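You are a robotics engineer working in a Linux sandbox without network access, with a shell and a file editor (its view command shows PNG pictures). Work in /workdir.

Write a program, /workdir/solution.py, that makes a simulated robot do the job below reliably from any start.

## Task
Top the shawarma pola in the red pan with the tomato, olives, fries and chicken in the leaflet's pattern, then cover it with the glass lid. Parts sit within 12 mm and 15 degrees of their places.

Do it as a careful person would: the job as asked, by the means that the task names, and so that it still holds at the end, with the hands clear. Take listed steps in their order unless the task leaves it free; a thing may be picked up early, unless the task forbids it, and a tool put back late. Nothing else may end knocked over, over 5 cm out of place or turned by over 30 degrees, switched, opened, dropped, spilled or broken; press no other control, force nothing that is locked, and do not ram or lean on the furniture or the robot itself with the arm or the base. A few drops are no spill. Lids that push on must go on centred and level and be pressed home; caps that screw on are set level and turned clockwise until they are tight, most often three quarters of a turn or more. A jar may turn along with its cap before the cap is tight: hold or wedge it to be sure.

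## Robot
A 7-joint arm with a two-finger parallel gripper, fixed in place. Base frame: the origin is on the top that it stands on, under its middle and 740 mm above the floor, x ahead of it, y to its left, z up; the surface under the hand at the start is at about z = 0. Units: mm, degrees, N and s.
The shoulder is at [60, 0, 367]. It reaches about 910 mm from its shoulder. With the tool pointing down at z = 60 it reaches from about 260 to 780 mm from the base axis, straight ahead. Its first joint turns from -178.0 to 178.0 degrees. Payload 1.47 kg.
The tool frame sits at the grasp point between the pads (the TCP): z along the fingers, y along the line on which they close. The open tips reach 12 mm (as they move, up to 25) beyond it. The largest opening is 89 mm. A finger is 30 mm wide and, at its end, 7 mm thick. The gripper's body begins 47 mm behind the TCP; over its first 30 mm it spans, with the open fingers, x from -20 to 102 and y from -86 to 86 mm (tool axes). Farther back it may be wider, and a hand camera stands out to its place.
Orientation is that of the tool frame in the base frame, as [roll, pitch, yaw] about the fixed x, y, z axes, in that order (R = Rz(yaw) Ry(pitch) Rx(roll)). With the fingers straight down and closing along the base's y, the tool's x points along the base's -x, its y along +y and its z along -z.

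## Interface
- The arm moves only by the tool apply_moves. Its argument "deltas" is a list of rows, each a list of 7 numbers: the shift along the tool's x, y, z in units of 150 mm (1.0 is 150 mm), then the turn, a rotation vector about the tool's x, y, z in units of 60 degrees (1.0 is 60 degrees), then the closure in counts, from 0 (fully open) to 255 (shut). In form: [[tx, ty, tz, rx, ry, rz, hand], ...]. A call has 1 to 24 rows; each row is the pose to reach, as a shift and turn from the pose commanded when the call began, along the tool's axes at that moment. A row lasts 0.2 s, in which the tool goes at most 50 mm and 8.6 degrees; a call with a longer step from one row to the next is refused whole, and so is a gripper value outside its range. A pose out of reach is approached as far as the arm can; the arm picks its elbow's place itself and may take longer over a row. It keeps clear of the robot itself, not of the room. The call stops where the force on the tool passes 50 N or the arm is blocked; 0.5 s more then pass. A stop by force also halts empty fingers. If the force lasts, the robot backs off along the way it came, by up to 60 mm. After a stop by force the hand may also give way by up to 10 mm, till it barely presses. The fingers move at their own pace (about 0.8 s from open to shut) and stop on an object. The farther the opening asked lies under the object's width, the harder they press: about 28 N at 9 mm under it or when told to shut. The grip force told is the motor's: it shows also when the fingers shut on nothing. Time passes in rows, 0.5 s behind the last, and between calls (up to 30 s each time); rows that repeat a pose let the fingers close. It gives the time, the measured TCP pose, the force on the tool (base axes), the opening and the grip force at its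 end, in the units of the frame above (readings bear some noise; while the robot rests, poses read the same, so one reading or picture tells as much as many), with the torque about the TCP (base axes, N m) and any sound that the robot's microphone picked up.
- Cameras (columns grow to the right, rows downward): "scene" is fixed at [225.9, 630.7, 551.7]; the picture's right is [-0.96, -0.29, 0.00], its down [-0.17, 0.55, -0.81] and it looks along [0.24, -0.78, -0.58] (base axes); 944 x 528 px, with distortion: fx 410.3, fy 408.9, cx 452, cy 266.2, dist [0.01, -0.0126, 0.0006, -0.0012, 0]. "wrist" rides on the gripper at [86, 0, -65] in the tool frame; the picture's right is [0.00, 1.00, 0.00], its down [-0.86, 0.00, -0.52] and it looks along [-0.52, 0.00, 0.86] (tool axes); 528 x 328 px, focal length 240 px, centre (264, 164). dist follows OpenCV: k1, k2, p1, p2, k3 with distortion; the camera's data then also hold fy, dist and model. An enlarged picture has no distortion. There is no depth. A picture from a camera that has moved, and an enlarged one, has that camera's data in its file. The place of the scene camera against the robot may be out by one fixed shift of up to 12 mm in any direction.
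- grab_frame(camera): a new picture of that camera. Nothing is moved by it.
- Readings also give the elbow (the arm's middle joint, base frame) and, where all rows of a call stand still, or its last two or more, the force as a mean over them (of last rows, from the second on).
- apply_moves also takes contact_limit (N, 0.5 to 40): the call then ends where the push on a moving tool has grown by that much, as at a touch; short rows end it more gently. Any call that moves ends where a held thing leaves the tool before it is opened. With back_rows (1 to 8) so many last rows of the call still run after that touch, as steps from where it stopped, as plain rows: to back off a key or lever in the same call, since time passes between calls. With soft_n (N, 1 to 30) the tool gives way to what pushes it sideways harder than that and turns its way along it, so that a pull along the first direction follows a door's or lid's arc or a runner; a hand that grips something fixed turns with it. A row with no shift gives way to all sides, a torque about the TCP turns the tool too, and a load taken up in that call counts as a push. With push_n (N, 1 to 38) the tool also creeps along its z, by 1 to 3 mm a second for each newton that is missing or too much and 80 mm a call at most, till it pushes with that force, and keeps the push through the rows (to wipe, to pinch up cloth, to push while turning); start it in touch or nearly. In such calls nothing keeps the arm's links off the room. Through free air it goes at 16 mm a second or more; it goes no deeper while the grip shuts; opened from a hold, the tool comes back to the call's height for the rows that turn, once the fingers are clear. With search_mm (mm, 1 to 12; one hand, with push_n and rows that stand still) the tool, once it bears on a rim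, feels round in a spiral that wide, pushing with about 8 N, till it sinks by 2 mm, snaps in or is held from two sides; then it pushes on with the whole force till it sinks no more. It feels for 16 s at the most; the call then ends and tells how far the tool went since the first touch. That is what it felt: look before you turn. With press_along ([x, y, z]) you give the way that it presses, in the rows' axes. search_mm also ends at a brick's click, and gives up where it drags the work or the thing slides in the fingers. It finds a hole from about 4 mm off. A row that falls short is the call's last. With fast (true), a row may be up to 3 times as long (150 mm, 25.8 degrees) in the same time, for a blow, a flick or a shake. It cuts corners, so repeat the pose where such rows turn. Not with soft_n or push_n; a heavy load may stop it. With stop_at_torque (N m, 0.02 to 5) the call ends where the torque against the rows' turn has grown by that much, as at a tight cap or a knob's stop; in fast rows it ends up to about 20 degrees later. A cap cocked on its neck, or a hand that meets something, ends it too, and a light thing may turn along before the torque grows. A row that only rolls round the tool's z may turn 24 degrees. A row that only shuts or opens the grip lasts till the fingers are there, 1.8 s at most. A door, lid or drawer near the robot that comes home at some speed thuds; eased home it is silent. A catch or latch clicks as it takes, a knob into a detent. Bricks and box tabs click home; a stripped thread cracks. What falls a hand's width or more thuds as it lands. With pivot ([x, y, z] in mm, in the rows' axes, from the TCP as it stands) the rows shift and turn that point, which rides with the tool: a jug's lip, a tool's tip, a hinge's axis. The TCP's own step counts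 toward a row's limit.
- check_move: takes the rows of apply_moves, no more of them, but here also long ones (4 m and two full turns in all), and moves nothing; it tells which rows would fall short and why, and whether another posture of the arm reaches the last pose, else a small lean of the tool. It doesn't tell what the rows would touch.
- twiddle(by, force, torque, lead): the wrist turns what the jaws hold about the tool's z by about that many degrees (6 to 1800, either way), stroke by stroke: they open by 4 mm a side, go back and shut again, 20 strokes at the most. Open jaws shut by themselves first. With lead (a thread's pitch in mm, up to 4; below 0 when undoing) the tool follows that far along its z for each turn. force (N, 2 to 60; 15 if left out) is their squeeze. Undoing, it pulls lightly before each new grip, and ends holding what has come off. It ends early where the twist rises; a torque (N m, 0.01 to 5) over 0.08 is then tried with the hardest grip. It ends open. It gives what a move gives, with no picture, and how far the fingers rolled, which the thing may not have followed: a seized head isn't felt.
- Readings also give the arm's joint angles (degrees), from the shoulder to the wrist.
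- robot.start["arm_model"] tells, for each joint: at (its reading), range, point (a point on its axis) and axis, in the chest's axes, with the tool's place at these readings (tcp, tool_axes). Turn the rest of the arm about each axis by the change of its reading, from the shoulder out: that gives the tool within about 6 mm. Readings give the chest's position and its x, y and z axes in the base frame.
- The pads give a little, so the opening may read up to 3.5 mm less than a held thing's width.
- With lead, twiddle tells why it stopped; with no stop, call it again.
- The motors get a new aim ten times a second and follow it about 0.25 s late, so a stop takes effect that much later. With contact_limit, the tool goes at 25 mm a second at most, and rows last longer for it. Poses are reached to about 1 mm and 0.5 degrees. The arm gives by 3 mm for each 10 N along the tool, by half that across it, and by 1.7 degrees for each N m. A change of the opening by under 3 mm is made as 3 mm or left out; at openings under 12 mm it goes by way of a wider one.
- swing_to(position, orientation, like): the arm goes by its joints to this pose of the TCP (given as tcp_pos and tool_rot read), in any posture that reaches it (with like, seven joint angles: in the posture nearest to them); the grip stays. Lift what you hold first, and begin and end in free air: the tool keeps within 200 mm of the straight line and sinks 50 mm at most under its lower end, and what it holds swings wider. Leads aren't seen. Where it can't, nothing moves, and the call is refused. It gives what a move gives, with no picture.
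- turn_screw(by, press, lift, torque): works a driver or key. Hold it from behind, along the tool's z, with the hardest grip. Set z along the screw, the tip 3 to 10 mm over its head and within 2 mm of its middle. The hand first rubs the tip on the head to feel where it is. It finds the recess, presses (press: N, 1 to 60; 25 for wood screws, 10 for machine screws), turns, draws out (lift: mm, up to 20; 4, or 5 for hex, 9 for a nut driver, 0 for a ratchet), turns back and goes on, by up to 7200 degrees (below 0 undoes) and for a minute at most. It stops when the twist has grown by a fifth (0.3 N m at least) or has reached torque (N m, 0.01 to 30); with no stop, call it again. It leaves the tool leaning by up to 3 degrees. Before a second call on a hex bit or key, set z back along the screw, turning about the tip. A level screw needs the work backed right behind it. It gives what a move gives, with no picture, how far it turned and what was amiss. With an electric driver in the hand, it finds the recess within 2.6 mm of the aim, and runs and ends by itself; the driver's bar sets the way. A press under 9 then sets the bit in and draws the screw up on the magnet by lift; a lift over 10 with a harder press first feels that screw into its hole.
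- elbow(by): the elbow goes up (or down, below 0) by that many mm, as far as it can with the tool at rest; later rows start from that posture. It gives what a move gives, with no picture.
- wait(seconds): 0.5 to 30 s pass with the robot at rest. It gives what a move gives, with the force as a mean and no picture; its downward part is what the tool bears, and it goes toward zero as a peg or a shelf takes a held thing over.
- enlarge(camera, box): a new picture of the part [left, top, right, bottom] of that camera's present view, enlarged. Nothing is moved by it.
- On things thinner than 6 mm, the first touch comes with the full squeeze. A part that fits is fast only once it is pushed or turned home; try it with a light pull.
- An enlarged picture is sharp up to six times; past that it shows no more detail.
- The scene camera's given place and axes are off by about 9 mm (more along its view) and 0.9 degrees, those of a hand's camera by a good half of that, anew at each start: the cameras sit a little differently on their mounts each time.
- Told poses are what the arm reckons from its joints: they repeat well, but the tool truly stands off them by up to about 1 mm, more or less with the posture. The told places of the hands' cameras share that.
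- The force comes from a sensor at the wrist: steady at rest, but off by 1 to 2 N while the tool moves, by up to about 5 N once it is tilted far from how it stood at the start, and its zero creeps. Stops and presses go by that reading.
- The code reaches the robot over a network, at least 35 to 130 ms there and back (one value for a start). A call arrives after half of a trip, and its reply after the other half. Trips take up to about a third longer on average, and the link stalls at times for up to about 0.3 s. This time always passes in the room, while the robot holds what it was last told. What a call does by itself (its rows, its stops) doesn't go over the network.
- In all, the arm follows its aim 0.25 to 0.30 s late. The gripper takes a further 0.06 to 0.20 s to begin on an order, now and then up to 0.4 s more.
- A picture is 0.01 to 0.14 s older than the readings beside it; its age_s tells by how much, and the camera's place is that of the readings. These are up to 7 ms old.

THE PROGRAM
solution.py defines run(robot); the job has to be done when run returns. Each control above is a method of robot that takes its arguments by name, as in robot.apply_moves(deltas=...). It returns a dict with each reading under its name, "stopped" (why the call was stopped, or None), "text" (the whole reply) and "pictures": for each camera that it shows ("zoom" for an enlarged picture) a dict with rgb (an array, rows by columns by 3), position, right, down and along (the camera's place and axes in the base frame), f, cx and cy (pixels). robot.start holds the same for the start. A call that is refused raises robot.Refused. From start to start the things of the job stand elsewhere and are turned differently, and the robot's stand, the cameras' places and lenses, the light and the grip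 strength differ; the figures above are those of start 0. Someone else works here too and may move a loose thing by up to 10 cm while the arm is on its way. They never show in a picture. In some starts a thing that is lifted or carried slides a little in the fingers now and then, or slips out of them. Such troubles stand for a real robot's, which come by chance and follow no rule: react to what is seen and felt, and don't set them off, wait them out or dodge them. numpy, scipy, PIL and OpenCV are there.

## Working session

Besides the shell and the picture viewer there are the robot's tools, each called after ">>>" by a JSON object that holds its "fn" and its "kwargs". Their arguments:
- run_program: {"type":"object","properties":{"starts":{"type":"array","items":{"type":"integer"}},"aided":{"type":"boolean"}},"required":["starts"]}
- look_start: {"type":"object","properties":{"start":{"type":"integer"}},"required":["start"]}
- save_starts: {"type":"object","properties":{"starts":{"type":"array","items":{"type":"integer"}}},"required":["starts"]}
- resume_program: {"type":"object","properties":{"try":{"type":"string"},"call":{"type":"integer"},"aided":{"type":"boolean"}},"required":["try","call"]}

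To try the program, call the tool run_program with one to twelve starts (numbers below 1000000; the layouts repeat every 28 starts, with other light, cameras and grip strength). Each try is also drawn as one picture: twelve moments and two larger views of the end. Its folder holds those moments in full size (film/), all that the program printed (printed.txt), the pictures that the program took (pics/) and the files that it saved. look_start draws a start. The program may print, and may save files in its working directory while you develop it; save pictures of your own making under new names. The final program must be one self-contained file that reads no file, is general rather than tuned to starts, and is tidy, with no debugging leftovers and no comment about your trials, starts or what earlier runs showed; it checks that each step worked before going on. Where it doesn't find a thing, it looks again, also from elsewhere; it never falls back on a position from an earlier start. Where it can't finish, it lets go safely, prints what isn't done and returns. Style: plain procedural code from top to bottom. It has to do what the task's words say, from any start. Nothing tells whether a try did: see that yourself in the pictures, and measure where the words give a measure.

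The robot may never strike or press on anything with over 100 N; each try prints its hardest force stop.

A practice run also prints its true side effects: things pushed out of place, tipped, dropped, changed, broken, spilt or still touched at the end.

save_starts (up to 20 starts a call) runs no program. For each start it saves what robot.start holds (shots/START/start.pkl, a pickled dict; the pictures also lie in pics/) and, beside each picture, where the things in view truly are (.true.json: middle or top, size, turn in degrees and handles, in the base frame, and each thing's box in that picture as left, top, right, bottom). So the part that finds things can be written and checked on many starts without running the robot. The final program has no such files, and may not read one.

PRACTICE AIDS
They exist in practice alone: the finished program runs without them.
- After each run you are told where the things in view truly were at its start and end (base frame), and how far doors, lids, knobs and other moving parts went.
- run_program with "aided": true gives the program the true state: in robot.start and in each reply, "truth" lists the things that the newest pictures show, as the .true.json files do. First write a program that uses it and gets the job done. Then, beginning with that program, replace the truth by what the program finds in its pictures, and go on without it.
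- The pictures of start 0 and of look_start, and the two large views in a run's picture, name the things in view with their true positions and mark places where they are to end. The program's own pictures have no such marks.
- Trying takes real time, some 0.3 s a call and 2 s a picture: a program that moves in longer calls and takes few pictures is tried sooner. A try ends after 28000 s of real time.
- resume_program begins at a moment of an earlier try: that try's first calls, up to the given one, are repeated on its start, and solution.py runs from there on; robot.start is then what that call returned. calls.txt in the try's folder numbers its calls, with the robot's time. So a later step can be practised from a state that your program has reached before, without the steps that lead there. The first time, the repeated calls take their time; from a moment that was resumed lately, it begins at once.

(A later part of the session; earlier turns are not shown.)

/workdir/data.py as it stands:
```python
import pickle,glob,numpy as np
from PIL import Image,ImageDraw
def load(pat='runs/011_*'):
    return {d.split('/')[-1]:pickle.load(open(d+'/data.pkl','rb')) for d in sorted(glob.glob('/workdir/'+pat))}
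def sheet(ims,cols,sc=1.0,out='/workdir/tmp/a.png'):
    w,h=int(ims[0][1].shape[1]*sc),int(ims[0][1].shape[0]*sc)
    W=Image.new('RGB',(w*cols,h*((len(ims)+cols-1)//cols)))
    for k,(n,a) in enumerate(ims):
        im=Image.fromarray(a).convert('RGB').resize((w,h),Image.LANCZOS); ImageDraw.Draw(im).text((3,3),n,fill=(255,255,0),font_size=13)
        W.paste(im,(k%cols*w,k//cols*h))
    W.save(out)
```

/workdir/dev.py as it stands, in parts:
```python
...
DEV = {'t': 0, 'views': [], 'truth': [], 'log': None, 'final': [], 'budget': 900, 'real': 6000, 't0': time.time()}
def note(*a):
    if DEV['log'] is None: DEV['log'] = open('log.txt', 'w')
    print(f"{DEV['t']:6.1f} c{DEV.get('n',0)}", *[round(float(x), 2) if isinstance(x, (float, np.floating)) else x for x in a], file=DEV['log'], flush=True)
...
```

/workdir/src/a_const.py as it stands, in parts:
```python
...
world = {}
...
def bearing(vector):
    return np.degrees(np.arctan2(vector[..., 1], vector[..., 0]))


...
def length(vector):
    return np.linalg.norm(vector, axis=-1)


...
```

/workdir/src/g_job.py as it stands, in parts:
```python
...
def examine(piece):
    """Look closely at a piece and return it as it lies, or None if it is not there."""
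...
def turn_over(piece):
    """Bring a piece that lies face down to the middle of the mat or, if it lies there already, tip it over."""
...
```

```bash
cd /workdir && cat src/f_plan.py src/e_pieces.py; cat dev.py build.py
```

```text
# ---------------------------------------------------------------- choosing poses

def edges(ranges, spacing):
    """Points along the edges of a box."""
    points = lattice(*ranges, spacing=spacing)
    return points[np.isclose(points[..., None], np.array(ranges, float)).any(-1).sum(1) >= 2]


def hand_points(opening):
    finger = np.vstack([edges(ranges, spacing) for ranges, spacing in zip(finger_boxes(opening), (5, 6, 9, 12))])
    return np.vstack([finger, finger * [1, -1, 1]] + [edges(ranges, 20) for ranges in HAND_BOXES])


def tip_corners(opening):
    return lattice((-15.5, 15.5), (-opening / 2 - 7, opening / 2 + 7), (tip_length(opening),) * 2, spacing=8)


def placed(poses, points):
    """Points of the tool frame as they stand in the base frame at each of these poses."""
    return poses[:, None, :3] + points @ tool_axes(poses).transpose(0, 2, 1)


def footprint(piece):
    points, yaw = body(piece), bearing(piece['axes'][:, 0])
    half = np.abs((points[:, :2] - piece['middle'][:2]) @ unit(yaw + np.array([0, 90])).T).max(0)
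    return block(piece['middle'], yaw, half, points[:, 2].max(), 0 if piece['kind'] == 'fry' else 0.9 * half.min())


def obstacles(place, apart_from=None):
    """All that stands near a place, except the pan's wall, as blocks."""
    blocks = handle_blocks() + [block((0, 0), 0, (STAND_FRONT + 3, STAND_SIDE + 3), STAND_Z)]
    if world['lid'] is not None:
        lid = world['lid']
        blocks += [block(lid, 0, (radius, radius), lid[2] + top, radius)
                   for radius, top in ((PAN_RADIUS + 1, 16), (100, 34), (KNOB_WIDTH / 2, LID_HEIGHT))]
    if world['leaflet'] is not None:
        middle, half, back = leaflet_frame()
        blocks += [block(middle + back * (1 + up) / 2, bearing(half), (length(half), LEAFLET_DEPTH * (1 - up) / 2 + 4),
                         LEAFLET_HEIGHT * (up + 0.125)) for up in np.arange(0, 1, 0.125)]
    blocks += [footprint(piece) for piece in world['pieces'] if piece is not apart_from]
    return [box for box in blocks if outside(box, place) < 110 + box['top']]


def clearance(points, blocks):
    """For each set of points, its least distance from the blocks, the pan's wall and the ground."""
    height = points[..., 2]
    gaps = np.maximum(np.abs(length(points[..., :2] - world['pan']) - PAN_RADIUS + 1.5) - 2, height - RIM_Z)
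    for box in blocks:
        low = height < box['top'] + 10
        gaps[low] = np.minimum(gaps[low], np.maximum(outside(box, points[low]), height[low] - box['top']))
    return np.minimum(gaps, height - ground(points) + 6).min(-1)


def stances(yaws, leans, sides, place=HOME):
    """Poses at the origin for every yaw, lean towards the camera's side and lean along the line of closing.

    The yaws are counted within half a turn of the way that the arm points when it reaches for the place.
    """
    facing = bearing(place[:2] - SHOULDER)
    yaw, lean, side = (values.ravel() for values in np.meshgrid(yaws, leans, sides))
    tipped = unit(yaw) * lean[:, None] + unit(yaw + 90) * side[:, None]
    return np.column_stack([np.zeros((len(yaw), 3)), facing + wrap(yaw - facing), tipped])


def strain(poses, yaw):
    """The cost of poses to the arm, coming from this yaw.

    It counts turning, leaning, nearing the limits of reach, and pushing the elbow back towards the wall.
    """
    offsets = poses[:, :2] - SHOULDER
    radius, twist = length(offsets), np.abs(poses[:, 3] - bearing(offsets))
    outward = (poses[:, 4:] * offsets).sum(1) / radius
    cramped = 150 + 0.75 * (np.clip(poses[:, 2], 50, 120) - 37) + 3.2 * outward - radius
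    stretched = radius - 710 - 135 * np.sin(np.radians(1.7 * outward))
    backward = 215 + 0.6 * (poses[:, 2] - 120) + 3.2 * outward - radius
    folded = 200 + 0.32 * np.clip(poses[:, 2], 60, 130) + 4.3 * outward - radius
    return (0.04 * np.abs(poses[:, 3] - yaw) + 0.02 * twist + 0.5 * np.maximum(twist - 140, 0)
            + 0.3 * length(poses[:, 4:]) + 0.6 * np.maximum(np.maximum(cramped, stretched), 0)
            + 1.5 * np.maximum(backward, 0) * (poses[:, 2] > 120) + 0.2 * np.maximum(folded, 0))


def ranked(poses, costs, points, blocks):
    """The best few poses with their costs, counting how closely these points of the hand pass things."""
    totals = np.full(len(costs), np.inf)
    for batch in np.array_split(np.argsort(costs), len(costs) // 60 + 1):
        if costs[batch[0]] > min(totals.min() + 10, HOPELESS):
            break
        totals[batch] = costs[batch] + 1.5 * np.maximum(6 - clearance(placed(poses[batch], points), blocks), 0) ** 2
    return [(totals[index], poses[index]) for index in np.argsort(totals)[:30] if totals[index] < HOPELESS]


def viewpoint(place, distance, unlike=None):
    """A pose from which the hand camera looks steeply down on a place, or from another angle than a view."""
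    poses = stances(np.arange(-150, 151, 30), (-20, -10, 0, 15, 30, 45), (-15, 0, 15), place)
    axes = tool_axes(poses)
    rays = axes @ [-0.22, 0, 0.975]
    poses[:, :3] = place - axes @ CAMERA
    poses[:, :3] -= rays * np.maximum(distance, (poses[:, 2] - CARRY_Z) / rays[:, 2])[:, None]
    costs = strain(poses, arm['pose'][3]) + 0.02 * np.degrees(np.arccos(-rays[:, 2])) ** 2
    if unlike is not None:
        earlier = (place - unlike['origin']) / length(place - unlike['origin'])
        costs += 3 * np.maximum(32 - np.degrees(np.arccos(np.clip(rays @ earlier, -1, 1))), 0)
    lines = place - rays[:, None] * np.arange(25, 80, 5)[:, None]
    costs += 2 * np.maximum(12 - clearance(lines + [0, 0, 5], handle_blocks()), 0)
    options = ranked(poses, costs, 1.1 * hand_points(WIDE_OPEN), obstacles(place))
    return next((where for _, where in options if reachable(route(arm['pose'], where))), None)


def tilt(kind, axes):
    """By how much a topping with these axes is off lying flat."""
    if kind == 'fry':
        return np.degrees(np.arcsin(np.clip(np.abs(axes[..., 2, 0]), 0, 1)))
    return np.degrees(np.arccos(np.clip(np.abs(axes[..., 2, 2]), 0, 1)))


def toppling(kind, axes):
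    """The cost of letting go of a topping that is not level: it has to fall flat by itself."""
    return np.interp(tilt(kind, axes), (0, 5, 10, 20, 42, 60), (0, 0.7, 3, 12, 30, HOPELESS))


def grasps(piece, opening):
    """The best poses in which to take a piece across its width so that it can be laid flat."""
    kind, axes = piece['kind'], piece['axes']
    yaws = bearing(axes[:, 2]) + np.arange(0, 360, 15) if is_round(kind) else bearing(axes[:, 0]) + np.array([0, 180])
    turned = stances(yaws, (-20, -10, 0, 10, 20, 30, 40, 50), (-14, -7, 0, 7, 14), piece['middle'])
    tools = tool_axes(turned)
    held = tools.transpose(0, 2, 1) @ axes
    askew = np.degrees(np.arcsin(np.clip(np.abs(held[:, 1, 0 if kind == 'fry' else 2]), 0, 1)))
    levelled = np.min([toppling(kind, tool @ held) for tool in tool_axes(stances(0, (-20, -10, 0, 15, 30, 45), 0))], 0)
    basis = 0.04 * askew ** 2 + 0.6 * levelled
    tip, reach = tip_length(opening), opening / 2 + 7
    flanks = [(x, y, tip - up) for x in (-15.5, 15.5) for y in (-reach, reach) for up in (2, 4, 7, 10, 14)]
    points, poses, costs = np.vstack([tip_corners(opening), flanks]), [], []
    for offset in np.arange(-24, 25, 4) if kind == 'fry' else np.arange(-12, 13, 3):
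        trial, aside = turned.copy(), axes[:, 0] if kind == 'fry' else tools[:, :, 0]
        trial[:, :3] = piece['middle'] + offset * aside - tools[:, :, 2] * (tip_length(SIZES[kind][1]) - 8)
        corners = placed(trial, points)
        sunk = (ground(corners, 1.5) + 1.5 - corners[..., 2]) / -tools[:, 2, 2:]
        rise = np.where(sunk > 0, sunk + tip - points[:, 2], 0).max(1)
        trial[:, :3] -= tools[:, :, 2] * rise[:, None]
        poses.append(trial)
        costs.append(basis + 2 * np.maximum(rise - 4.5, 0) ** 2 + 0.05 * offset ** 2
                     + 2 * max(abs(offset) - (20 if kind == 'fry' else 9), 0) ** 2)
    poses, costs = np.vstack(poses), np.concatenate(costs)
    for missed in world['missed']:
        costs += 30 * np.exp(-length((poses - missed) / [15, 15, 15, 30, 10, 10]) ** 2)
    return ranked(poses, costs + strain(poses, arm['pose'][3]), hand_points(opening), obstacles(piece['middle'], piece))


def drops(piece, grasp, slot):
    """The best poses in which to let go of a piece, taken in this grasp, so that it lies in a slot."""
    kind, tool = piece['kind'], tool_axes(grasp)
    held, offset = tool.T @ piece['axes'], (piece['middle'] - grasp[:3]) @ tool
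    opening, poses = SIZES[kind][1] + 7, []
    for stance in stances(0, (-20, -15, -10, 0, 10, 20, 30, 40, 50), (-7, 0, 7)):
        heading = bearing((tool_axes(stance) @ held)[:, 0])
        yaws = slot[2] - heading + np.arange(0, 360, slot[3])
        poses.append(stances(yaws, stance[4], stance[5], slot))
    poses = np.vstack(poses)
    tools, load = tool_axes(poses), offset + shape(kind) @ held.T
    poses[:, :3] = [*slot[:2], ground(slot)] - tools @ offset
    under_load, under_tips = (placed(poses, points)[..., 2].min(1) for points in (load, tip_corners(opening)))
    poses[:, 2] += ground(slot) + np.maximum(0.7 - under_load, 1.2 - under_tips)
    fall = np.maximum(under_load - under_tips, 0)
    costs = strain(poses, grasp[3]) + toppling(kind, tools @ held) + 0.5 * fall ** 2
    return ranked(poses, costs, np.vstack([hand_points(opening), load]), obstacles(slot, piece))


def plan_pick(piece, slot):
    """The grasp, opening and drop that serve best for bringing a piece to a slot, or None."""
    width, options = SIZES[piece['kind']][1], []
    takes = [(cost + extra, grasp, width + play) for play, extra in ((11, 0), (6, 10))
             for cost, grasp in grasps(piece, width + play)]
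    for cost, grasp, opening in sorted(takes, key=lambda take: take[0]):
        if len(options) > 3 and cost > min(option[0] for option in options):
            break
        options += [(cost + more, grasp, opening, drop) for more, drop in drops(piece, grasp, slot)[:1]]
    for cost, grasp, opening, drop in sorted(options, key=lambda option: option[0])[:15]:
        there = route(arm['pose'], hover(grasp)) + [grasp, hover(grasp)]
        if reachable(there + route(hover(grasp), hover(drop)) + [drop]):
            note('plan', round(cost, 1), 'grasp', grasp, opening, 'drop', drop)  # dev
            return grasp, opening, drop
    return None


def plan_tumble(piece, slot):
    """A grasp far aslant and a drop with the hand rolled half a turn, which tip a piece end over end, or None."""
    way, opening = slot[2] + wrap(bearing(piece['axes'][:, 0]) - slot[2], 180), SIZES[piece['kind']][1] + 11
    grasp, drop = pose(piece['middle'], way, 60 * unit(way)), pose((*slot[:2], 0), way + 180, 50 * unit(way))
    grasp[:3] -= tool_axes(grasp) @ (-11, 0, tip_length(opening) - 5)
    drop[2] = MAT_Z + 4 - placed(drop[None], hand_points(opening))[..., 2].min()
    room = clearance(placed(np.array([grasp, drop]), hand_points(opening)), obstacles(piece['middle'], piece))
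    ways = route(arm['pose'], hover(grasp)) + [grasp, raised(grasp, ROLL_Z), raised(drop, ROLL_Z), drop]
    note('tumble', room, grasp, drop)  # dev
    return (grasp, opening, drop) if room.min() > 4 and reachable(ways) else None


def spare_slot():
    """The most open place on the mat between the robot and the pan."""
    places = lattice((280, 420), world['mat']['middle'][1] + np.array([-110, 110]), (MAT_Z + 5,) * 2, spacing=20)
    room = length(places[:, :2] - world['pan']) - PAN_RADIUS - 20
    for box in obstacles(places.mean(0)) + [footprint(piece) for piece in world['pieces']]:
        room = np.minimum(room, outside(box, places))
    return np.append(places[room.argmax(), :2], (0, 15))


# ---------------------------------------------------------------- finding the toppings

def body(piece):
    return piece['middle'] + shape(piece['kind']) @ piece['axes'].T


def on_table(point):
    """Whether a place is on the part of the table that lies before the robot."""
    mat = world['mat']
    return point[0] > 110 and (point[1] < mat['middle'][1] or outside(mat, point) < TABLE_BORDER)


def resting(view, point, rise):
    """The place on a line of sight that is this high above the pola, the mat or the table."""
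    for level in (POLA_Z, MAT_Z, 0):
        place = at_height(view, point, level + rise)
        if ground(place) >= level:
            break
    return place


def best_posture(kind, postures, sightings, near):
    """The piece whose outline best explains the evidence in one or two plans, resting or held up by an edge."""
    views, options = [plan['view'] for plan, _ in sightings], []
    for axes in postures:
        points = shape(kind) @ axes.T
        rise = points[:, 2].max()
        gathered, shares, spots = zip(*(match(plan, evidence, points, resting(plan['view'], near, rise))
                                        for plan, evidence in sightings))
        middle, gap = resting(views[0], spots[0], rise), 0
        if len(views) > 1:
            on_mat = outside(world['mat'], middle + points) < np.arange(-2, 3)[:, None]
            levels = (np.where(in_pan(middle), POLA_Z, MAT_Z * on_mat) - points[:, 2]).max(1, keepdims=True)
            first, second = (at_height(view, spot, levels) for view, spot in zip(views, spots))
            gaps = length(first - second)
            middle, gap = ((2 * first + second) / 3)[gaps.argmin()], gaps.min()
        piece = {'kind': kind, 'middle': middle, 'axes': axes, 'share': min(shares)}
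        options.append((sum(gathered) - 2 * gap ** 2, piece))
    return max(options, key=lambda option: option[0])[1]


def at_rest(kind, step):
    """The ways in which a topping rests on level ground, this many degrees apart; olives also stand on edge."""
    yaws = np.arange(0, period(kind), step)
    if kind == 'olive':
        return np.vstack([rotation('z', [0]), rotation('xz', [90], yaws[::2])])
    return rotation('z', [0] if is_round(kind) else yaws)


def over_edge(piece):
    """Whether a piece may be resting on the mat's edge."""
    return outside(world['mat'], body(piece)).min() < 3 and outside(world['mat'], piece['middle']) > -5


def leaning(piece):
    """The ways in which a topping with about this outline may lean: off the mat's edge, or else to any side."""
    kind, ways, slopes = piece['kind'], np.arange(0, 360, 45), range(15, 50, 15)
    if over_edge(piece):
        ways = np.arange(0, 360, 2)
        ways, slopes = [ways[outside(world['mat'], piece['middle'][:2] + 20 * unit(ways)).argmax()]], range(5, 51, 5)
    tips = Rotation.from_rotvec([(*unit(way + 90) * slope, 0) for way in ways for slope in slopes], degrees=True)
    flat = rotation('z', [0] if is_round(kind) else bearing(piece['axes'][:, 0]) + np.arange(-12, 13, 4))
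    return np.vstack([at_rest(kind, 3), (tips.as_matrix()[:, None] @ flat).reshape(-1, 3, 3)])


def shows_underside(view, piece):
    """Whether a piece of chicken shows the dark spot that marks its underside."""
    spots = lattice((-7.5, -5.5), (-6.5, -5), (5.5, 5.5), spacing=0.5)[:, None]
    red = cv2.GaussianBlur(view['rgb'][..., 0], (0, 0), 2)
    middle, around = (np.log(sample(view, red, piece['middle'] + points @ piece['axes'].T) + 4)
                      for points in (spots, spots + circle(3.5, 0)))
    note('  spot', ((around + np.roll(around, 18, 1)) / 2 - middle).min(1).max())  # dev
    return ((around + np.roll(around, 18, 1)) / 2 - middle).min(1).max() > 0.15


def pieces_in(plan, kind):
    """The toppings of a kind that a plan shows."""
    step, found = plan['step'], []
    postures = at_rest(kind, period(kind) / (30 if kind == 'fry' else 12))
    mask = ndimage.binary_opening(coloured(plan, kind), disc(5, step))
    labels, usual = ndimage.label(mask)[0], SIZES[kind][0] * SIZES[kind][1]
    for label, box in enumerate(ndimage.find_objects(labels), 1):
        patch = labels == label
        count = patch.sum() * step ** 2 / usual
        around = (cv2.dilate(patch.astype(np.uint8), disc(20, step)) > 0) & ~patch & plan['seen']
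        if not 0.25 < count < 5 or np.mean(plan['saturation'][around] > 0.18) < 0.33:
            continue
        window = tuple(slice(max(span.start - int(25 / step), 0), span.stop + int(25 / step)) for span in box)
        part = {**plan, 'points': plan['points'][window]}
        evidence = votes(plan, patch)[window]
        for _ in range(int(count / 1.3) + 1):
            piece = best_posture(kind, postures, [(part, evidence)], plan['points'][patch].mean(0))
            if piece['share'] < 0.25:
                break
            found += [piece] if on_table(piece['middle']) else []
            outline = (at_height(plan['view'], body(piece), PLAN_Z) - part['points'][0, 0])[:, :2] / step
            evidence[cv2.dilate(fill(evidence.shape, outline).astype(np.uint8), disc(6, step)) > 0] = -0.5
    return found




# ---------------------------------------------------------------- dev hooks
import pickle, time, traceback
np.set_printoptions(precision=1, suppress=True, linewidth=200)
DEV = {'t': 0, 'views': [], 'truth': [], 'log': None, 'final': [], 'budget': 900, 'real': 6000, 't0': time.time()}
def note(*a):
    if DEV['log'] is None: DEV['log'] = open('log.txt', 'w')
    print(f"{DEV['t']:6.1f} c{DEV.get('n',0)}", *[round(float(x), 2) if isinstance(x, (float, np.floating)) else x for x in a], file=DEV['log'], flush=True)
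def dev_move(reply, target, options):
    DEV['t'] = reply['t']; DEV['grip'] = reply['finger_force']; off = arm['pose'] - target
    if reply['stopped'] or np.abs(off).max() > 2.5:
        note('  move', (reply['stopped'] or '')[:60], 'to', target, 'off', off, 'F', reply['force'], 'J', reply['joint angles'])
    DEV.setdefault('moves', []).append((reply['t'], target, off, reply['joint angles'], reply['force'], reply['grip_width'], reply['elbow']))
def dev_view(view):
    pic = view['picture']
    ok, png = cv2.imencode('.png', pic['rgb'])
    DEV['views'].append(dict(t=DEV['t'], pic={**pic, 'rgb': png}, hand=view['hand'], truth=DEV['truth'], world=pickle.loads(pickle.dumps(world))))
    note('  view', len(DEV['views']) - 1, view['hand'][0], 'zoom' if pic['f'] > 300 else '')
def dev_near(middle, kind):
    T = [t for t in DEV['truth'] if kind[:3] in t['name']]
    return min(T, key=lambda t: length(np.array(t['centre'][:2]) - middle[:2]), default=None)
def dev_truth(fit):
    t = dev_near(fit['middle'], fit['kind'])
    if t: note('   truth err', fit['middle'] - t['centre'], 'yaw', t['yaw'], 'err', round(wrap(bearing(fit['axes'][:, 0]) - t['yaw'], 180), 1), 'tilt', t['tilt'])
def dev_map():
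    note('map', ' '.join(f"{p['kind'][:3]}{p['middle'].round().astype(int).tolist()}{p['share']:.2f}{'L' if p.get('laid') else ''}" for p in world['pieces']))
def dev_final():
    dev_map()
    print('laid', {k: PATTERN[k][0] - len(empty_slots(k)) for k in SIZES}, 't', DEV['t'])
class Budget(Exception): pass
class Spy:
    def __init__(s, robot): s.r = robot; s.start = robot.start; s.Refused = robot.Refused
    def __getattr__(s, name):
        def call(**kw):
            if DEV['t'] > DEV['budget'] or time.time() - DEV['t0'] > DEV['real']: raise Budget()
            reply = getattr(s.r, name)(**kw); DEV['n'] = DEV.get('n', 0) + 1
            if name in ('grab_frame', 'enlarge'): DEV['truth'] = reply.get('truth') or []
            if name == 'check_move' and 'would fall short' in reply: note('  short', reply['would fall short'][:110])
            return reply
        return call
job = run
def run(robot):
    t = time.time()
    try: job(Spy(robot))
    except Budget: print('OUT OF BUDGET'); dev_map()
    except Exception: note(traceback.format_exc()); print(traceback.format_exc()[-600:])
    pickle.dump({k: v for k, v in DEV.items() if k != 'log'}, open('dev.pkl', 'wb')); note('real', time.time() - t, 'cpu', time.process_time())
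import glob,sys
s=''.join(open(f).read() for f in sorted(glob.glob('/workdir/src/[a-z]_*.py')))
if 'dev' in sys.argv: s+=open('/workdir/dev.py').read()
else: s=''.join(l for l in s.splitlines(True) if not l.rstrip().endswith('# dev'))
for f in sys.argv[1:]:
    if f.endswith('.py'): s+=open(f).read()
open('/workdir/solution.py','w').write(s); compile(s,'solution.py','exec'); print(s.count('\n'),'lines')
```

```bash
cd /workdir && cat > tmp/flip.py <<'EOF'

def top_pola():
    for _ in range(2):
        tr = [t for t in DEV['truth'] if 'chi' in t['name']]
    done = []
    for n in range(14):
        cand = [p for p in world['pieces'] if p['kind'] == 'chicken' and not p.get('ok')]
        down = [t for t in DEV['down']]
        if not cand: break
        piece = min(cand, key=lambda p: length(p['middle'][:2] - DEV['last']))
        fit = examine(piece)
        if fit is None:
            note('none'); continue
        if not fit['face down']:
            print('upright at', fit['middle'], 't', DEV['t'], 'turns', world['turns'])
            fit['ok'] = True
            if world['turns']: break
            continue
        world['turns'] += 1
        print('down at', fit['middle'], round(bearing(fit['axes'][:, 0])), 't', DEV['t'])
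        turn_over(fit)
        DEV['last'] = world['pieces'][-1]['middle'][:2] if world['pieces'][-1]['kind'] == 'chicken' else np.array([340, world['mat']['middle'][1] - 15])
        DEV['last'] = np.array([340, world['mat']['middle'][1] - 15])
def cover(): pass
job0 = job
def job(robot):
    tr = [t for t in robot.start['truth'] if 'chi' in t['name']]
    DEV['down'] = [t for t in tr if abs(t['tilt']) > 90]
    print([(t['centre'], t['tilt']) for t in tr])
    DEV['last'] = np.array(DEV['down'][0]['centre'][:2]) if DEV['down'] else np.array([270, 150])
    job0(robot)
EOF
python3 - <<'EOF'
import json,glob
for s in (0,6,18):
    for f in sorted(glob.glob(f'/workdir/shots/{s}/pics/*.true.json')):
        T=json.load(open(f))
        T=T if isinstance(T,list) else T.get('things',T)
        print(s,f[-20:],[(t['name'],t.get('centre'),t.get('tilt'),t.get('yaw')) for t in T if 'chi' in t['name']])
EOF
```

```text
0 /000_scene.true.json [('chicken piece', [383.0, 1.0, 18.0], 0, -154.0), ('chicken piece', [273.0, -43.0, 18.0], 0, 165.0), ('chicken piece', [198.0, -43.0, 18.0], 0, 176.0), ('chicken piece', [271.0, 157.0, 8.0], 180, -152.0), ('chicken piece', [273.0, 11.0, 18.0], 0, -178.0)]
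0 /000_wrist.true.json [('chicken piece', [383.0, 1.0, 18.0], 0, -154.0), ('chicken piece', [273.0, -43.0, 18.0], 0, 165.0), ('chicken piece', [198.0, -43.0, 18.0], 0, 176.0), ('chicken piece', [271.0, 157.0, 8.0], 180, -152.0), ('chicken piece', [273.0, 11.0, 18.0], 0, -178.0)]
6 /000_scene.true.json [('chicken piece', [385.0, 7.0, 18.0], 0, 176.0), ('chicken piece', [273.0, -43.0, 18.0], 0, 165.0), ('chicken piece', [211.0, -31.0, 18.0], 0, -20.0), ('chicken piece', [400.0, 160.0, 8.0], 180, -7.0), ('chicken piece', [290.0, 22.0, 18.0], 0, 26.0)]
6 /000_wrist.true.json [('chicken piece', [385.0, 7.0, 18.0], 0, 176.0), ('chicken piece', [273.0, -43.0, 18.0], 0, 165.0), ('chicken piece', [211.0, -31.0, 18.0], 0, -20.0), ('chicken piece', [400.0, 160.0, 8.0], 180, -7.0), ('chicken piece', [290.0, 22.0, 18.0], 0, 26.0)]
18 /000_scene.true.json [('chicken piece', [367.0, 123.0, 18.0], 0, -89.0), ('chicken piece', [298.0, -20.0, 18.0], 0, 161.0), ('chicken piece', [222.0, -32.0, 18.0], 0, -152.0), ('chicken piece', [243.0, 159.0, 8.0], 180, 6.0), ('chicken piece', [313.0, 28.0, 18.0], 0, 164.0)]
18 /000_wrist.true.json [('chicken piece', [367.0, 123.0, 18.0], 0, -89.0), ('chicken piece', [298.0, -20.0, 18.0], 0, 161.0), ('chicken piece', [222.0, -32.0, 18.0], 0, -152.0), ('chicken piece', [243.0, 159.0, 8.0], 180, 6.0), ('chicken piece', [313.0, 28.0, 18.0], 0, 164.0)]
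```

```bash
cd /workdir && python3 build.py dev tmp/flip.py
```

```text
1552 lines
```

>>> {"fn": "run_program", "kwargs": {"starts": [84,90,102,112], "aided": true}}

```text
start 84: the program ran to its end; ended at 78 s after 75 calls; force stops 0; side effects: none; picture: runs/024_start84/film.png
truly, at the start (base frame, mm): red nonstick pan middle [553.0, -45.0, 38.0], turned -180.0 degrees; glass lid middle [843.0, -108.0, 40.0], turned 91.0 degrees; french fry middle [290.0, -327.0, 6.0], turned 123.0 degrees; chicken piece middle [383.0, 1.0, 18.0], turned -154.0 degrees; olive ring middle [413.0, 70.0, 15.0], turned 0.0 degrees; french fry middle [223.0, -180.0, 16.0], turned -175.0 degrees; chicken piece middle [273.0, -43.0, 18.0], turned 165.0 degrees; olive ring middle [362.0, -50.0, 15.0], turned -62.0 degrees; french fry middle [328.0, -138.0, 16.0], turned -179.0 degrees; chicken piece middle [198.0, -43.0, 18.0], turned 176.0 degrees; olive ring middle [313.0, 70.0, 15.0], turned 0.0 degrees; french fry middle [237.0, -144.0, 16.0], turned 177.0 degrees; chicken piece middle [271.0, 157.0, 8.0], turned -152.0 degrees; olive ring middle [250.0, 71.0, 15.0], turned 160.0 degrees; french fry middle [328.0, -96.0, 16.0], turned -176.0 degrees; chicken piece middle [273.0, 11.0, 18.0], turned -178.0 degrees
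truly, at the end (base frame, mm): red nonstick pan middle [553.0, -45.0, 38.0], turned -180.0 degrees; glass lid middle [843.0, -108.0, 40.0], turned 91.0 degrees; french fry middle [290.0, -327.0, 6.0], turned 123.0 degrees; chicken piece middle [383.0, 1.0, 18.0], turned -154.0 degrees; olive ring middle [413.0, 70.0, 15.0], turned 0.0 degrees; french fry middle [223.0, -180.0, 16.0], turned -175.0 degrees; chicken piece middle [273.0, -43.0, 18.0], turned 165.0 degrees; olive ring middle [362.0, -50.0, 15.0], turned -62.0 degrees; french fry middle [328.0, -138.0, 16.0], turned -179.0 degrees; chicken piece middle [198.0, -43.0, 18.0], turned 176.0 degrees; olive ring middle [313.0, 70.0, 15.0], turned 0.0 degrees; french fry middle [237.0, -144.0, 16.0], turned 177.0 degrees; chicken piece middle [271.0, 157.0, 8.0], turned -152.0 degrees; olive ring middle [250.0, 71.0, 15.0], turned 160.0 degrees; french fry middle [328.0, -96.0, 16.0], turned -176.0 degrees; chicken piece middle [273.0, 11.0, 18.0], turned -178.0 degrees
[([383.0, 1.0, 18.0], 0), ([273.0, -43.0, 18.0], 0), ([198.0, -43.0, 18.0], 0), ([271.0, 157.0, 8.0], 180), ([273.0, 11.0, 18.0], 0)]
upright at [275.3 160.    7.8] t 31.5 turns 0
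upright at [273.8  11.3  17.8] t 34.1 turns 0
upright at [274.4 158.1   7.8] t 36.8 turns 0
upright at [213.7  20.2  17.8] t 40.2 turns 0
upright at [275.  160.5   7.8] t 43.9 turns 0
upright at [273.5  11.4  17.8] t 46.7 turns 0
upright at [275.4 159.9   7.8] t 49.6 turns 0
upright at [213.6  20.4  17.8] t 53.1 turns 0
upright at [273.8 157.3   7.8] t 56.8 turns 0
upright at [273.6  11.5  17.8] t 59.5 turns 0
upright at [274.9 160.9   7.8] t 62.3 turns 0
upright at [213.   20.1  17.8] t 65.8 turns 0
upright at [273.7  11.8  17.8] t 68.7 turns 0
upright at [213.2  20.   17.8] t 71.4 turns 0
The pola is topped and covered.

start 90: the program ran to its end; ended at 89 s after 87 calls; force stops 0; side effects: none; picture: runs/024_start90/film.png
truly, at the start (base frame, mm): red nonstick pan middle [553.0, -45.0, 38.0], turned -180.0 degrees; glass lid middle [886.0, -42.0, 40.0], turned 180.0 degrees; french fry middle [243.0, -270.0, 6.0], turned -1.0 degrees; chicken piece middle [385.0, 7.0, 18.0], turned 176.0 degrees; olive ring middle [413.0, 70.0, 15.0], turned 0.0 degrees; french fry middle [223.0, -180.0, 16.0], turned -175.0 degrees; chicken piece middle [273.0, -43.0, 18.0], turned 165.0 degrees; olive ring middle [377.0, 65.0, 15.0], turned 137.0 degrees; french fry middle [328.0, -138.0, 16.0], turned -179.0 degrees; chicken piece middle [211.0, -31.0, 18.0], turned -20.0 degrees; olive ring middle [300.0, 96.0, 15.0], turned -30.0 degrees; french fry middle [223.0, -138.0, 16.0], turned -177.0 degrees; chicken piece middle [400.0, 160.0, 8.0], turned -7.0 degrees; olive ring middle [245.0, 12.0, 15.0], turned -1.0 degrees; french fry middle [328.0, -96.0, 16.0], turned -176.0 degrees; chicken piece middle [290.0, 22.0, 18.0], turned 26.0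 degrees
truly, at the end (base frame, mm): red nonstick pan middle [553.0, -45.0, 38.0], turned -180.0 degrees; glass lid middle [886.0, -42.0, 40.0], turned 180.0 degrees; french fry middle [243.0, -270.0, 6.0], turned -1.0 degrees; chicken piece middle [385.0, 7.0, 18.0], turned 176.0 degrees; olive ring middle [413.0, 70.0, 15.0], turned 0.0 degrees; french fry middle [223.0, -180.0, 16.0], turned -175.0 degrees; chicken piece middle [273.0, -43.0, 18.0], turned 165.0 degrees; olive ring middle [377.0, 65.0, 15.0], turned 137.0 degrees; french fry middle [328.0, -138.0, 16.0], turned -179.0 degrees; chicken piece middle [211.0, -31.0, 18.0], turned -20.0 degrees; olive ring middle [300.0, 96.0, 15.0], turned -30.0 degrees; french fry middle [223.0, -138.0, 16.0], turned -177.0 degrees; chicken piece middle [338.0, -60.0, 18.0], turned -99.0 degrees; olive ring middle [245.0, 12.0, 15.0], turned -1.0 degrees; french fry middle [328.0, -96.0, 16.0], turned -176.0 degrees; chicken piece middle [290.0, 22.0, 18.0], turned 26.0 degrees
[([385.0, 7.0, 18.0], 0), ([273.0, -43.0, 18.0], 0), ([211.0, -31.0, 18.0], 0), ([400.0, 160.0, 8.0], 180), ([290.0, 22.0, 18.0], 0)]
down at [400.8 162.6   7.8] 168 t 32.3
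down at [338.7 -59.4  17.8] 78 t 57.2
down at [338.2 -59.3  17.8] 78 t 59.4
down at [338.3 -59.5  17.8] 78 t 61.6
down at [338.3 -59.3  17.8] 78 t 63.9
down at [338.6 -59.   17.8] 78 t 66.0
down at [338.9 -59.2  17.8] 78 t 68.3
down at [338.4 -59.3  17.8] 78 t 70.6
down at [338.6 -59.5  17.8] 78 t 72.9
down at [338.5 -59.3  17.8] 78 t 75.1
down at [338.2 -59.6  17.8] 78 t 77.3
down at [338.6 -59.2  17.8] 78 t 79.4
down at [338.6 -59.1  17.8] 78 t 81.5
down at [338.7 -59.   17.8] 78 t 84.0
The pola is topped and covered.

start 102: the program ran to its end; ended at 92 s after 91 calls; force stops 0; side effects: none; picture: runs/024_start102/film.png
truly, at the start (base frame, mm): red nonstick pan middle [553.0, -45.0, 38.0], turned -180.0 degrees; glass lid middle [872.0, 3.0, 40.0], turned -3.0 degrees; french fry middle [275.0, -240.0, 6.0], turned -18.0 degrees; chicken piece middle [367.0, 123.0, 18.0], turned -89.0 degrees; olive ring middle [378.0, 83.0, 15.0], turned 90.0 degrees; french fry middle [223.0, -180.0, 16.0], turned -175.0 degrees; chicken piece middle [298.0, -20.0, 18.0], turned 161.0 degrees; olive ring middle [402.0, -53.0, 15.0], turned 41.0 degrees; french fry middle [328.0, -138.0, 16.0], turned -179.0 degrees; chicken piece middle [222.0, -32.0, 18.0], turned -152.0 degrees; olive ring middle [305.0, 94.0, 15.0], turned -12.0 degrees; french fry middle [223.0, -138.0, 16.0], turned -177.0 degrees; chicken piece middle [243.0, 159.0, 8.0], turned 6.0 degrees; olive ring middle [263.0, 82.0, 15.0], turned 0.0 degrees; french fry middle [328.0, -96.0, 16.0], turned -176.0 degrees; chicken piece middle [313.0, 28.0, 18.0], turned 164.0 degrees
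truly, at the end (base frame, mm): red nonstick pan middle [553.0, -45.0, 38.0], turned -180.0 degrees; glass lid middle [872.0, 3.0, 40.0], turned -3.0 degrees; french fry middle [275.0, -240.0, 6.0], turned -18.0 degrees; chicken piece middle [367.0, 123.0, 18.0], turned -89.0 degrees; olive ring middle [378.0, 83.0, 15.0], turned 90.0 degrees; french fry middle [223.0, -180.0, 16.0], turned -175.0 degrees; chicken piece middle [298.0, -20.0, 18.0], turned 161.0 degrees; olive ring middle [402.0, -53.0, 15.0], turned 41.0 degrees; french fry middle [328.0, -138.0, 16.0], turned -179.0 degrees; chicken piece middle [222.0, -32.0, 18.0], turned -152.0 degrees; olive ring middle [305.0, 94.0, 15.0], turned -12.0 degrees; french fry middle [223.0, -138.0, 16.0], turned -177.0 degrees; chicken piece middle [339.0, -57.0, 18.0], turned 86.0 degrees; olive ring middle [263.0, 82.0, 15.0], turned 0.0 degrees; french fry middle [328.0, -96.0, 16.0], turned -176.0 degrees; chicken piece middle [313.0, 28.0, 18.0], turned 164.0 degrees
[([367.0, 123.0, 18.0], 0), ([298.0, -20.0, 18.0], 0), ([222.0, -32.0, 18.0], 0), ([243.0, 159.0, 8.0], 180), ([313.0, 28.0, 18.0], 0)]
upright at [245.4 161.8   7.8] t 31.4 turns 0
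upright at [368.1 124.4  17.9] t 37.7 turns 0
down at [244.3 161.4   7.8] 177 t 41.8
down at [337.3 -57.   17.8] -99 t 66.7
down at [337.6 -56.9  17.8] -99 t 68.9
down at [337.6 -57.   17.8] -99 t 70.9
down at [337.6 -56.9  17.8] -99 t 73.0
down at [337.3 -56.7  17.8] -99 t 75.1
down at [337.5 -56.8  17.8] -99 t 77.1
down at [337.7 -56.9  17.8] -99 t 79.1
down at [337.2 -57.2  17.8] -99 t 81.1
down at [337.3 -57.   17.8] -99 t 83.1
down at [337.7 -56.9  17.8] -99 t 85.2
down at [337.3 -56.9  17.8] -99 t 87.2
The pola is topped and covered.

start 112: the program ran to its end; ended at 95 s after 87 calls; force stops 0; side effects: none; picture: runs/024_start112/film.png
truly, at the start (base frame, mm): red nonstick pan middle [553.0, -45.0, 38.0], turned -180.0 degrees; glass lid middle [843.0, -108.0, 40.0], turned 91.0 degrees; french fry middle [290.0, -327.0, 6.0], turned 123.0 degrees; chicken piece middle [383.0, 1.0, 18.0], turned -154.0 degrees; olive ring middle [413.0, 70.0, 15.0], turned 0.0 degrees; french fry middle [223.0, -180.0, 16.0], turned -175.0 degrees; chicken piece middle [273.0, -43.0, 18.0], turned 165.0 degrees; olive ring middle [362.0, -50.0, 15.0], turned -62.0 degrees; french fry middle [328.0, -138.0, 16.0], turned -179.0 degrees; chicken piece middle [198.0, -43.0, 18.0], turned 176.0 degrees; olive ring middle [313.0, 70.0, 15.0], turned 0.0 degrees; french fry middle [237.0, -144.0, 16.0], turned 177.0 degrees; chicken piece middle [271.0, 157.0, 8.0], turned -152.0 degrees; olive ring middle [250.0, 71.0, 15.0], turned 160.0 degrees; french fry middle [328.0, -96.0, 16.0], turned -176.0 degrees; chicken piece middle [273.0, 11.0, 18.0], turned -178.0 degrees
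truly, at the end (base frame, mm): red nonstick pan middle [553.0, -45.0, 38.0], turned -180.0 degrees; glass lid middle [843.0, -108.0, 40.0], turned 91.0 degrees; french fry middle [290.0, -327.0, 6.0], turned 123.0 degrees; chicken piece middle [383.0, 1.0, 18.0], turned -154.0 degrees; olive ring middle [413.0, 70.0, 15.0], turned 0.0 degrees; french fry middle [223.0, -180.0, 16.0], turned -175.0 degrees; chicken piece middle [273.0, -43.0, 18.0], turned 165.0 degrees; olive ring middle [362.0, -50.0, 15.0], turned -62.0 degrees; french fry middle [328.0, -138.0, 16.0], turned -179.0 degrees; chicken piece middle [198.0, -43.0, 18.0], turned 176.0 degrees; olive ring middle [313.0, 70.0, 15.0], turned 0.0 degrees; french fry middle [237.0, -144.0, 16.0], turned 177.0 degrees; chicken piece middle [340.0, -59.0, 18.0], turned 79.0 degrees; olive ring middle [250.0, 71.0, 15.0], turned 160.0 degrees; french fry middle [328.0, -96.0, 16.0], turned -176.0 degrees; chicken piece middle [273.0, 11.0, 18.0], turned -178.0 degrees
[([383.0, 1.0, 18.0], 0), ([273.0, -43.0, 18.0], 0), ([198.0, -43.0, 18.0], 0), ([271.0, 157.0, 8.0], 180), ([273.0, 11.0, 18.0], 0)]
down at [271.7 158.    7.8] 24 t 32.8
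down at [338.9 -58.9  17.8] -105 t 62.7
down at [339.2 -59.   17.8] -105 t 65.1
down at [338.9 -59.4  17.8] -105 t 67.3
down at [339.1 -59.3  17.8] -105 t 69.7
down at [339.3 -59.   17.8] -105 t 72.1
down at [339.2 -59.   17.8] -105 t 74.2
down at [339.1 -59.4  17.8] -105 t 76.4
down at [338.8 -59.2  17.8] -105 t 78.7
down at [338.9 -59.3  17.8] -105 t 80.9
down at [338.9 -59.2  17.8] -105 t 83.3
down at [339.  -59.4  17.8] -105 t 85.5
down at [338.8 -59.2  17.8] -105 t 87.7
down at [338.9 -58.9  17.8] -105 t 89.9
The pola is topped and covered.
```

```bash
cd /workdir; grep -v "view" runs/024_start84/log.txt | grep -E "spot|examine|truth" | cut -c1-150 | head -45; grep -v "view" runs/024_start90/log.txt | cut -c1-220 | sed -n 3,32p; grep -E "spot|examine|truth" runs/024_start102/log.txt | head -12
```

```text
  31.5 c21 examine chicken [275.3 160.    7.8] 114.0 tilt 0.0 share 0.53
  31.5 c21    truth err [ 4.3  3.  -0.2] yaw -152.0 err 86.0 tilt 180
  31.5 c21   spot -0.26
  34.1 c25 examine chicken [273.8  11.3  17.8] 180.0 tilt 0.0 share 0.9
  34.1 c25    truth err [ 0.8  0.3 -0.2] yaw -178.0 err -2.0 tilt 0
  34.1 c25   spot -0.01
  36.8 c29 examine chicken [274.4 158.1   7.8] -108.0 tilt 0.0 share 0.53
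  36.8 c29    truth err [ 3.4  1.1 -0.2] yaw -152.0 err 44.0 tilt 180
  36.8 c29   spot 0.05
  40.2 c33 examine chicken [213.7  20.2  17.8] 42.0 tilt 0.0 share 0.89
  40.2 c33    truth err [-59.3   9.2  -0.2] yaw -178.0 err 40.0 tilt 0
  40.2 c33   spot -0.11
  43.9 c37 examine chicken [275.  160.5   7.8] 117.0 tilt 0.0 share 0.54
  43.9 c37    truth err [ 4.   3.5 -0.2] yaw -152.0 err 89.0 tilt 180
  43.9 c37   spot -0.17
  46.7 c41 examine chicken [273.5  11.4  17.8] 180.0 tilt 0.0 share 0.9
  46.7 c41    truth err [ 0.5  0.4 -0.2] yaw -178.0 err -2.0 tilt 0
  46.7 c41   spot -0.01
  49.6 c45 examine chicken [275.4 159.9   7.8] 120.0 tilt 0.0 share 0.53
  49.6 c45    truth err [ 4.4  2.9 -0.2] yaw -152.0 err -88.0 tilt 180
  49.6 c45   spot -0.29
  53.1 c49 examine chicken [213.6  20.4  17.8] 42.0 tilt 0.0 share 0.89
  53.1 c49    truth err [-59.4   9.4  -0.2] yaw -178.0 err 40.0 tilt 0
  53.1 c49   spot -0.08
  56.8 c53 examine chicken [273.8 157.3   7.8] 30.0 tilt 0.0 share 0.63
  56.8 c53    truth err [ 2.8  0.3 -0.2] yaw -152.0 err 2.0 tilt 180
  56.8 c53   spot 0.15
  59.5 c57 examine chicken [273.6  11.5  17.8] 180.0 tilt 0.0 share 0.9
  59.5 c57    truth err [ 0.6  0.5 -0.2] yaw -178.0 err -2.0 tilt 0
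  59.5 c57   spot -0.02
  62.3 c61 examine chicken [274.9 160.9   7.8] 114.0 tilt 0.0 share 0.53
  62.3 c61    truth err [ 3.9  3.9 -0.2] yaw -152.0 err 86.0 tilt 180
  62.3 c61   spot -0.14
  65.8 c65 examine chicken [213.   20.1  17.8] 42.0 tilt 0.0 share 0.89
  65.8 c65    truth err [-60.    9.1  -0.2] yaw -178.0 err 40.0 tilt 0
  65.8 c65   spot -0.12
  68.7 c69 examine chicken [273.7  11.8  17.8] 180.0 tilt 0.0 share 0.88
  68.7 c69    truth err [ 0.7  0.8 -0.2] yaw -178.0 err -2.0 tilt 0
  68.7 c69   spot -0.23
  71.4 c73 examine chicken [213.2  20.   17.8] 42.0 tilt 0.0 share 0.89
  71.4 c73    truth err [-59.8   9.   -0.2] yaw -178.0 err 40.0 tilt 0
  71.4 c73   spot -0.12
       [ 745.2, -280.5]]), 'lid': array([887.8, -41. ,  10. ]), 'missed': [], 'tries': {'tomato': array([0.]), 'olive': array([0., 0., 0., 0., 0., 0.]), 'fry': array([0., 0., 0., 0., 0., 0.]), 'chicken': array([0., 0., 0
  29.6 c17 map tom[725, 138, 5]0.57 fry[245, -269, 6]0.87 fry[225, -179, 16]0.84 fry[225, -138, 16]0.81 oli[380, 64, 20]0.58 fry[330, -140, 16]0.79 chi[398, 162, 8]0.58 fry[224, -96, 16]0.78 fry[327, -96, 16]0.73 chi[384
  32.3 c21 examine chicken [400.8 162.6   7.8] 168.0 tilt 0.0 share 0.83
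  32.3 c21    truth err [ 0.8  2.6 -0.2] yaw -7.0 err -5.0 tilt 180
  32.3 c21   spot 0.2
  32.3 c22 plan 9.2 grasp [400.8 162.6  25.9 -12.    0.    0. ] 34 drop [ 338.   -60.    36.6 -100.     0.    -0. ]
  32.3 c22 FLIP False True
  43.1 c25 gripped 21.7 25.2
  51.6 c28 lowered -0.9 21.7 24.8
  57.2 c37 examine chicken [338.7 -59.4  17.8] 78.0 tilt 0.0 share 0.92
  57.2 c37    truth err [ 0.7  0.6 -0.2] yaw -99.0 err -3.0 tilt 180
  57.2 c37   spot 0.27
  57.2 c37 tumble [2.1 6. ] [ 341.   -48.3   37.  -102.   -12.5  -58.7] [338.  -60.   67.2  78.  -10.4 -48.9]
  57.2 c37 FLIP True False
  59.4 c41 examine chicken [338.2 -59.3  17.8] 78.0 tilt 0.0 share 0.91
  59.4 c41    truth err [ 0.2  0.7 -0.2] yaw -99.0 err -3.0 tilt 180
  59.4 c41   spot 0.27
  59.4 c41 tumble [2.1 6. ] [ 340.6  -48.2   37.  -102.   -12.5  -58.7] [338.  -60.   67.2  78.  -10.4 -48.9]
  59.4 c41 FLIP True False
  61.6 c45 examine chicken [338.3 -59.5  17.8] 78.0 tilt 0.0 share 0.91
  61.6 c45    truth err [ 0.3  0.5 -0.2] yaw -99.0 err -3.0 tilt 180
  61.6 c45   spot 0.28
  61.6 c45 tumble [2.1 6. ] [ 340.7  -48.4   37.  -102.   -12.5  -58.7] [338.  -60.   67.2  78.  -10.4 -48.9]
  61.6 c45 FLIP True False
  63.9 c49 examine chicken [338.3 -59.3  17.8] 78.0 tilt 0.0 share 0.91
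  63.9 c49    truth err [ 0.3  0.7 -0.2] yaw -99.0 err -3.0 tilt 180
  63.9 c49   spot 0.27
  63.9 c49 tumble [2.1 6. ] [ 340.6  -48.2   37.  -102.   -12.5  -58.7] [338.  -60.   67.2  78.  -10.4 -48.9]
  63.9 c49 FLIP True False
  66.0 c53 examine chicken [338.6 -59.   17.8] 78.0 tilt 0.0 share 0.92
  31.4 c21 examine chicken [245.4 161.8   7.8] 174.0 tilt 0.0 share 0.67
  31.4 c21    truth err [ 2.4  2.8 -0.2] yaw 6.0 err -12.0 tilt 180
  31.4 c21   spot 0.03
  33.7 c25 examine chicken [368.4 124.3  17.8] -90.0 tilt 0.0 share 0.65
  37.7 c29    truth err [ 1.1  1.4 -0.1] yaw -89.0 err -1.0 tilt 0
  37.7 c29   spot 0.04
  41.8 c33 examine chicken [244.3 161.4   7.8] 177.0 tilt 0.0 share 0.82
  41.8 c33    truth err [ 1.3  2.4 -0.2] yaw 6.0 err -9.0 tilt 180
  41.8 c33   spot 0.15
  66.7 c49 examine chicken [337.3 -57.   17.8] -99.0 tilt 0.0 share 0.92
  66.7 c49    truth err [-1.7  0.  -0.2] yaw 86.0 err -5.0 tilt 180
  66.7 c49   spot 0.26
```

```bash
cd /workdir && cat tmp/dv.py; grep -E "view" runs/024_start84/log.txt | sed -n 7,12p; python3 tmp/dv.py 3 0.9 024_start84:7,8,16 024_start102:7,8,14 2>&1 | tail -3
```

```text
import sys; sys.path.insert(0,'/workdir'); sys.path.insert(0,'/workdir/tmp')
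from data import *
import pickle,glob,time
def note(*a): pass
exec(''.join(open(f).read() for f in sorted(glob.glob('/workdir/src/[a-z]_*.py'))))
np.set_printoptions(precision=1,suppress=True,linewidth=200)
def devrun(name): return pickle.load(open(f'/workdir/runs/{name}/dev.pkl','rb'))
def getview(D,i,keep=False):
    v=D['views'][i]
    if not keep: world.clear(); world.update(pickle.loads(pickle.dumps(v['world'])))
    return as_view({**v['pic'],'rgb':cv2.imdecode(v['pic']['rgb'],1)},(tuple(v['hand'])+(False,))[:3])
COL=dict(mat=(0,120,0),pola=(0,200,255),paper=(200,200,200),fry=(255,255,0),chicken=(255,120,0),olive=(80,80,255),tomato=(255,0,0))
def paint(plan,kinds=COL):
    a=(plan['rgb']*.35).astype(np.uint8); a[~plan['seen']]=0
    for k in kinds: a[coloured(plan,k)]=COL[k]
    return a
if __name__=='__main__':
    ims=[]
    for a in sys.argv[3:]:
        n,ii=a.split(':'); D=devrun(n)
        ims+=[(f'{n[4:]} {i}',getview(D,int(i))['picture']['rgb']) for i in ii.split(',')]
    sheet(ims,int(sys.argv[1]),float(sys.argv[2]))
  28.7 c17   view 6 [283.5  31.9 174.7 -89.7 -14.8 -15.1] 
  31.5 c20   view 7 [276.1 208.8 108.  -90.2  -0.1  -0.4] 
  31.5 c21   view 8 [276.1 208.8 108.  -90.2  -0.1  -0.4] zoom
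  34.1 c24   view 9 [273.6  84.1 107.1 -90.1   0.1 -14.7] 
  34.1 c25   view 10 [273.6  84.1 107.1 -90.1   0.1 -14.7] zoom
  36.8 c28   view 11 [275.  209.7 108.6 -90.1  -0.1  -0.1] 
```

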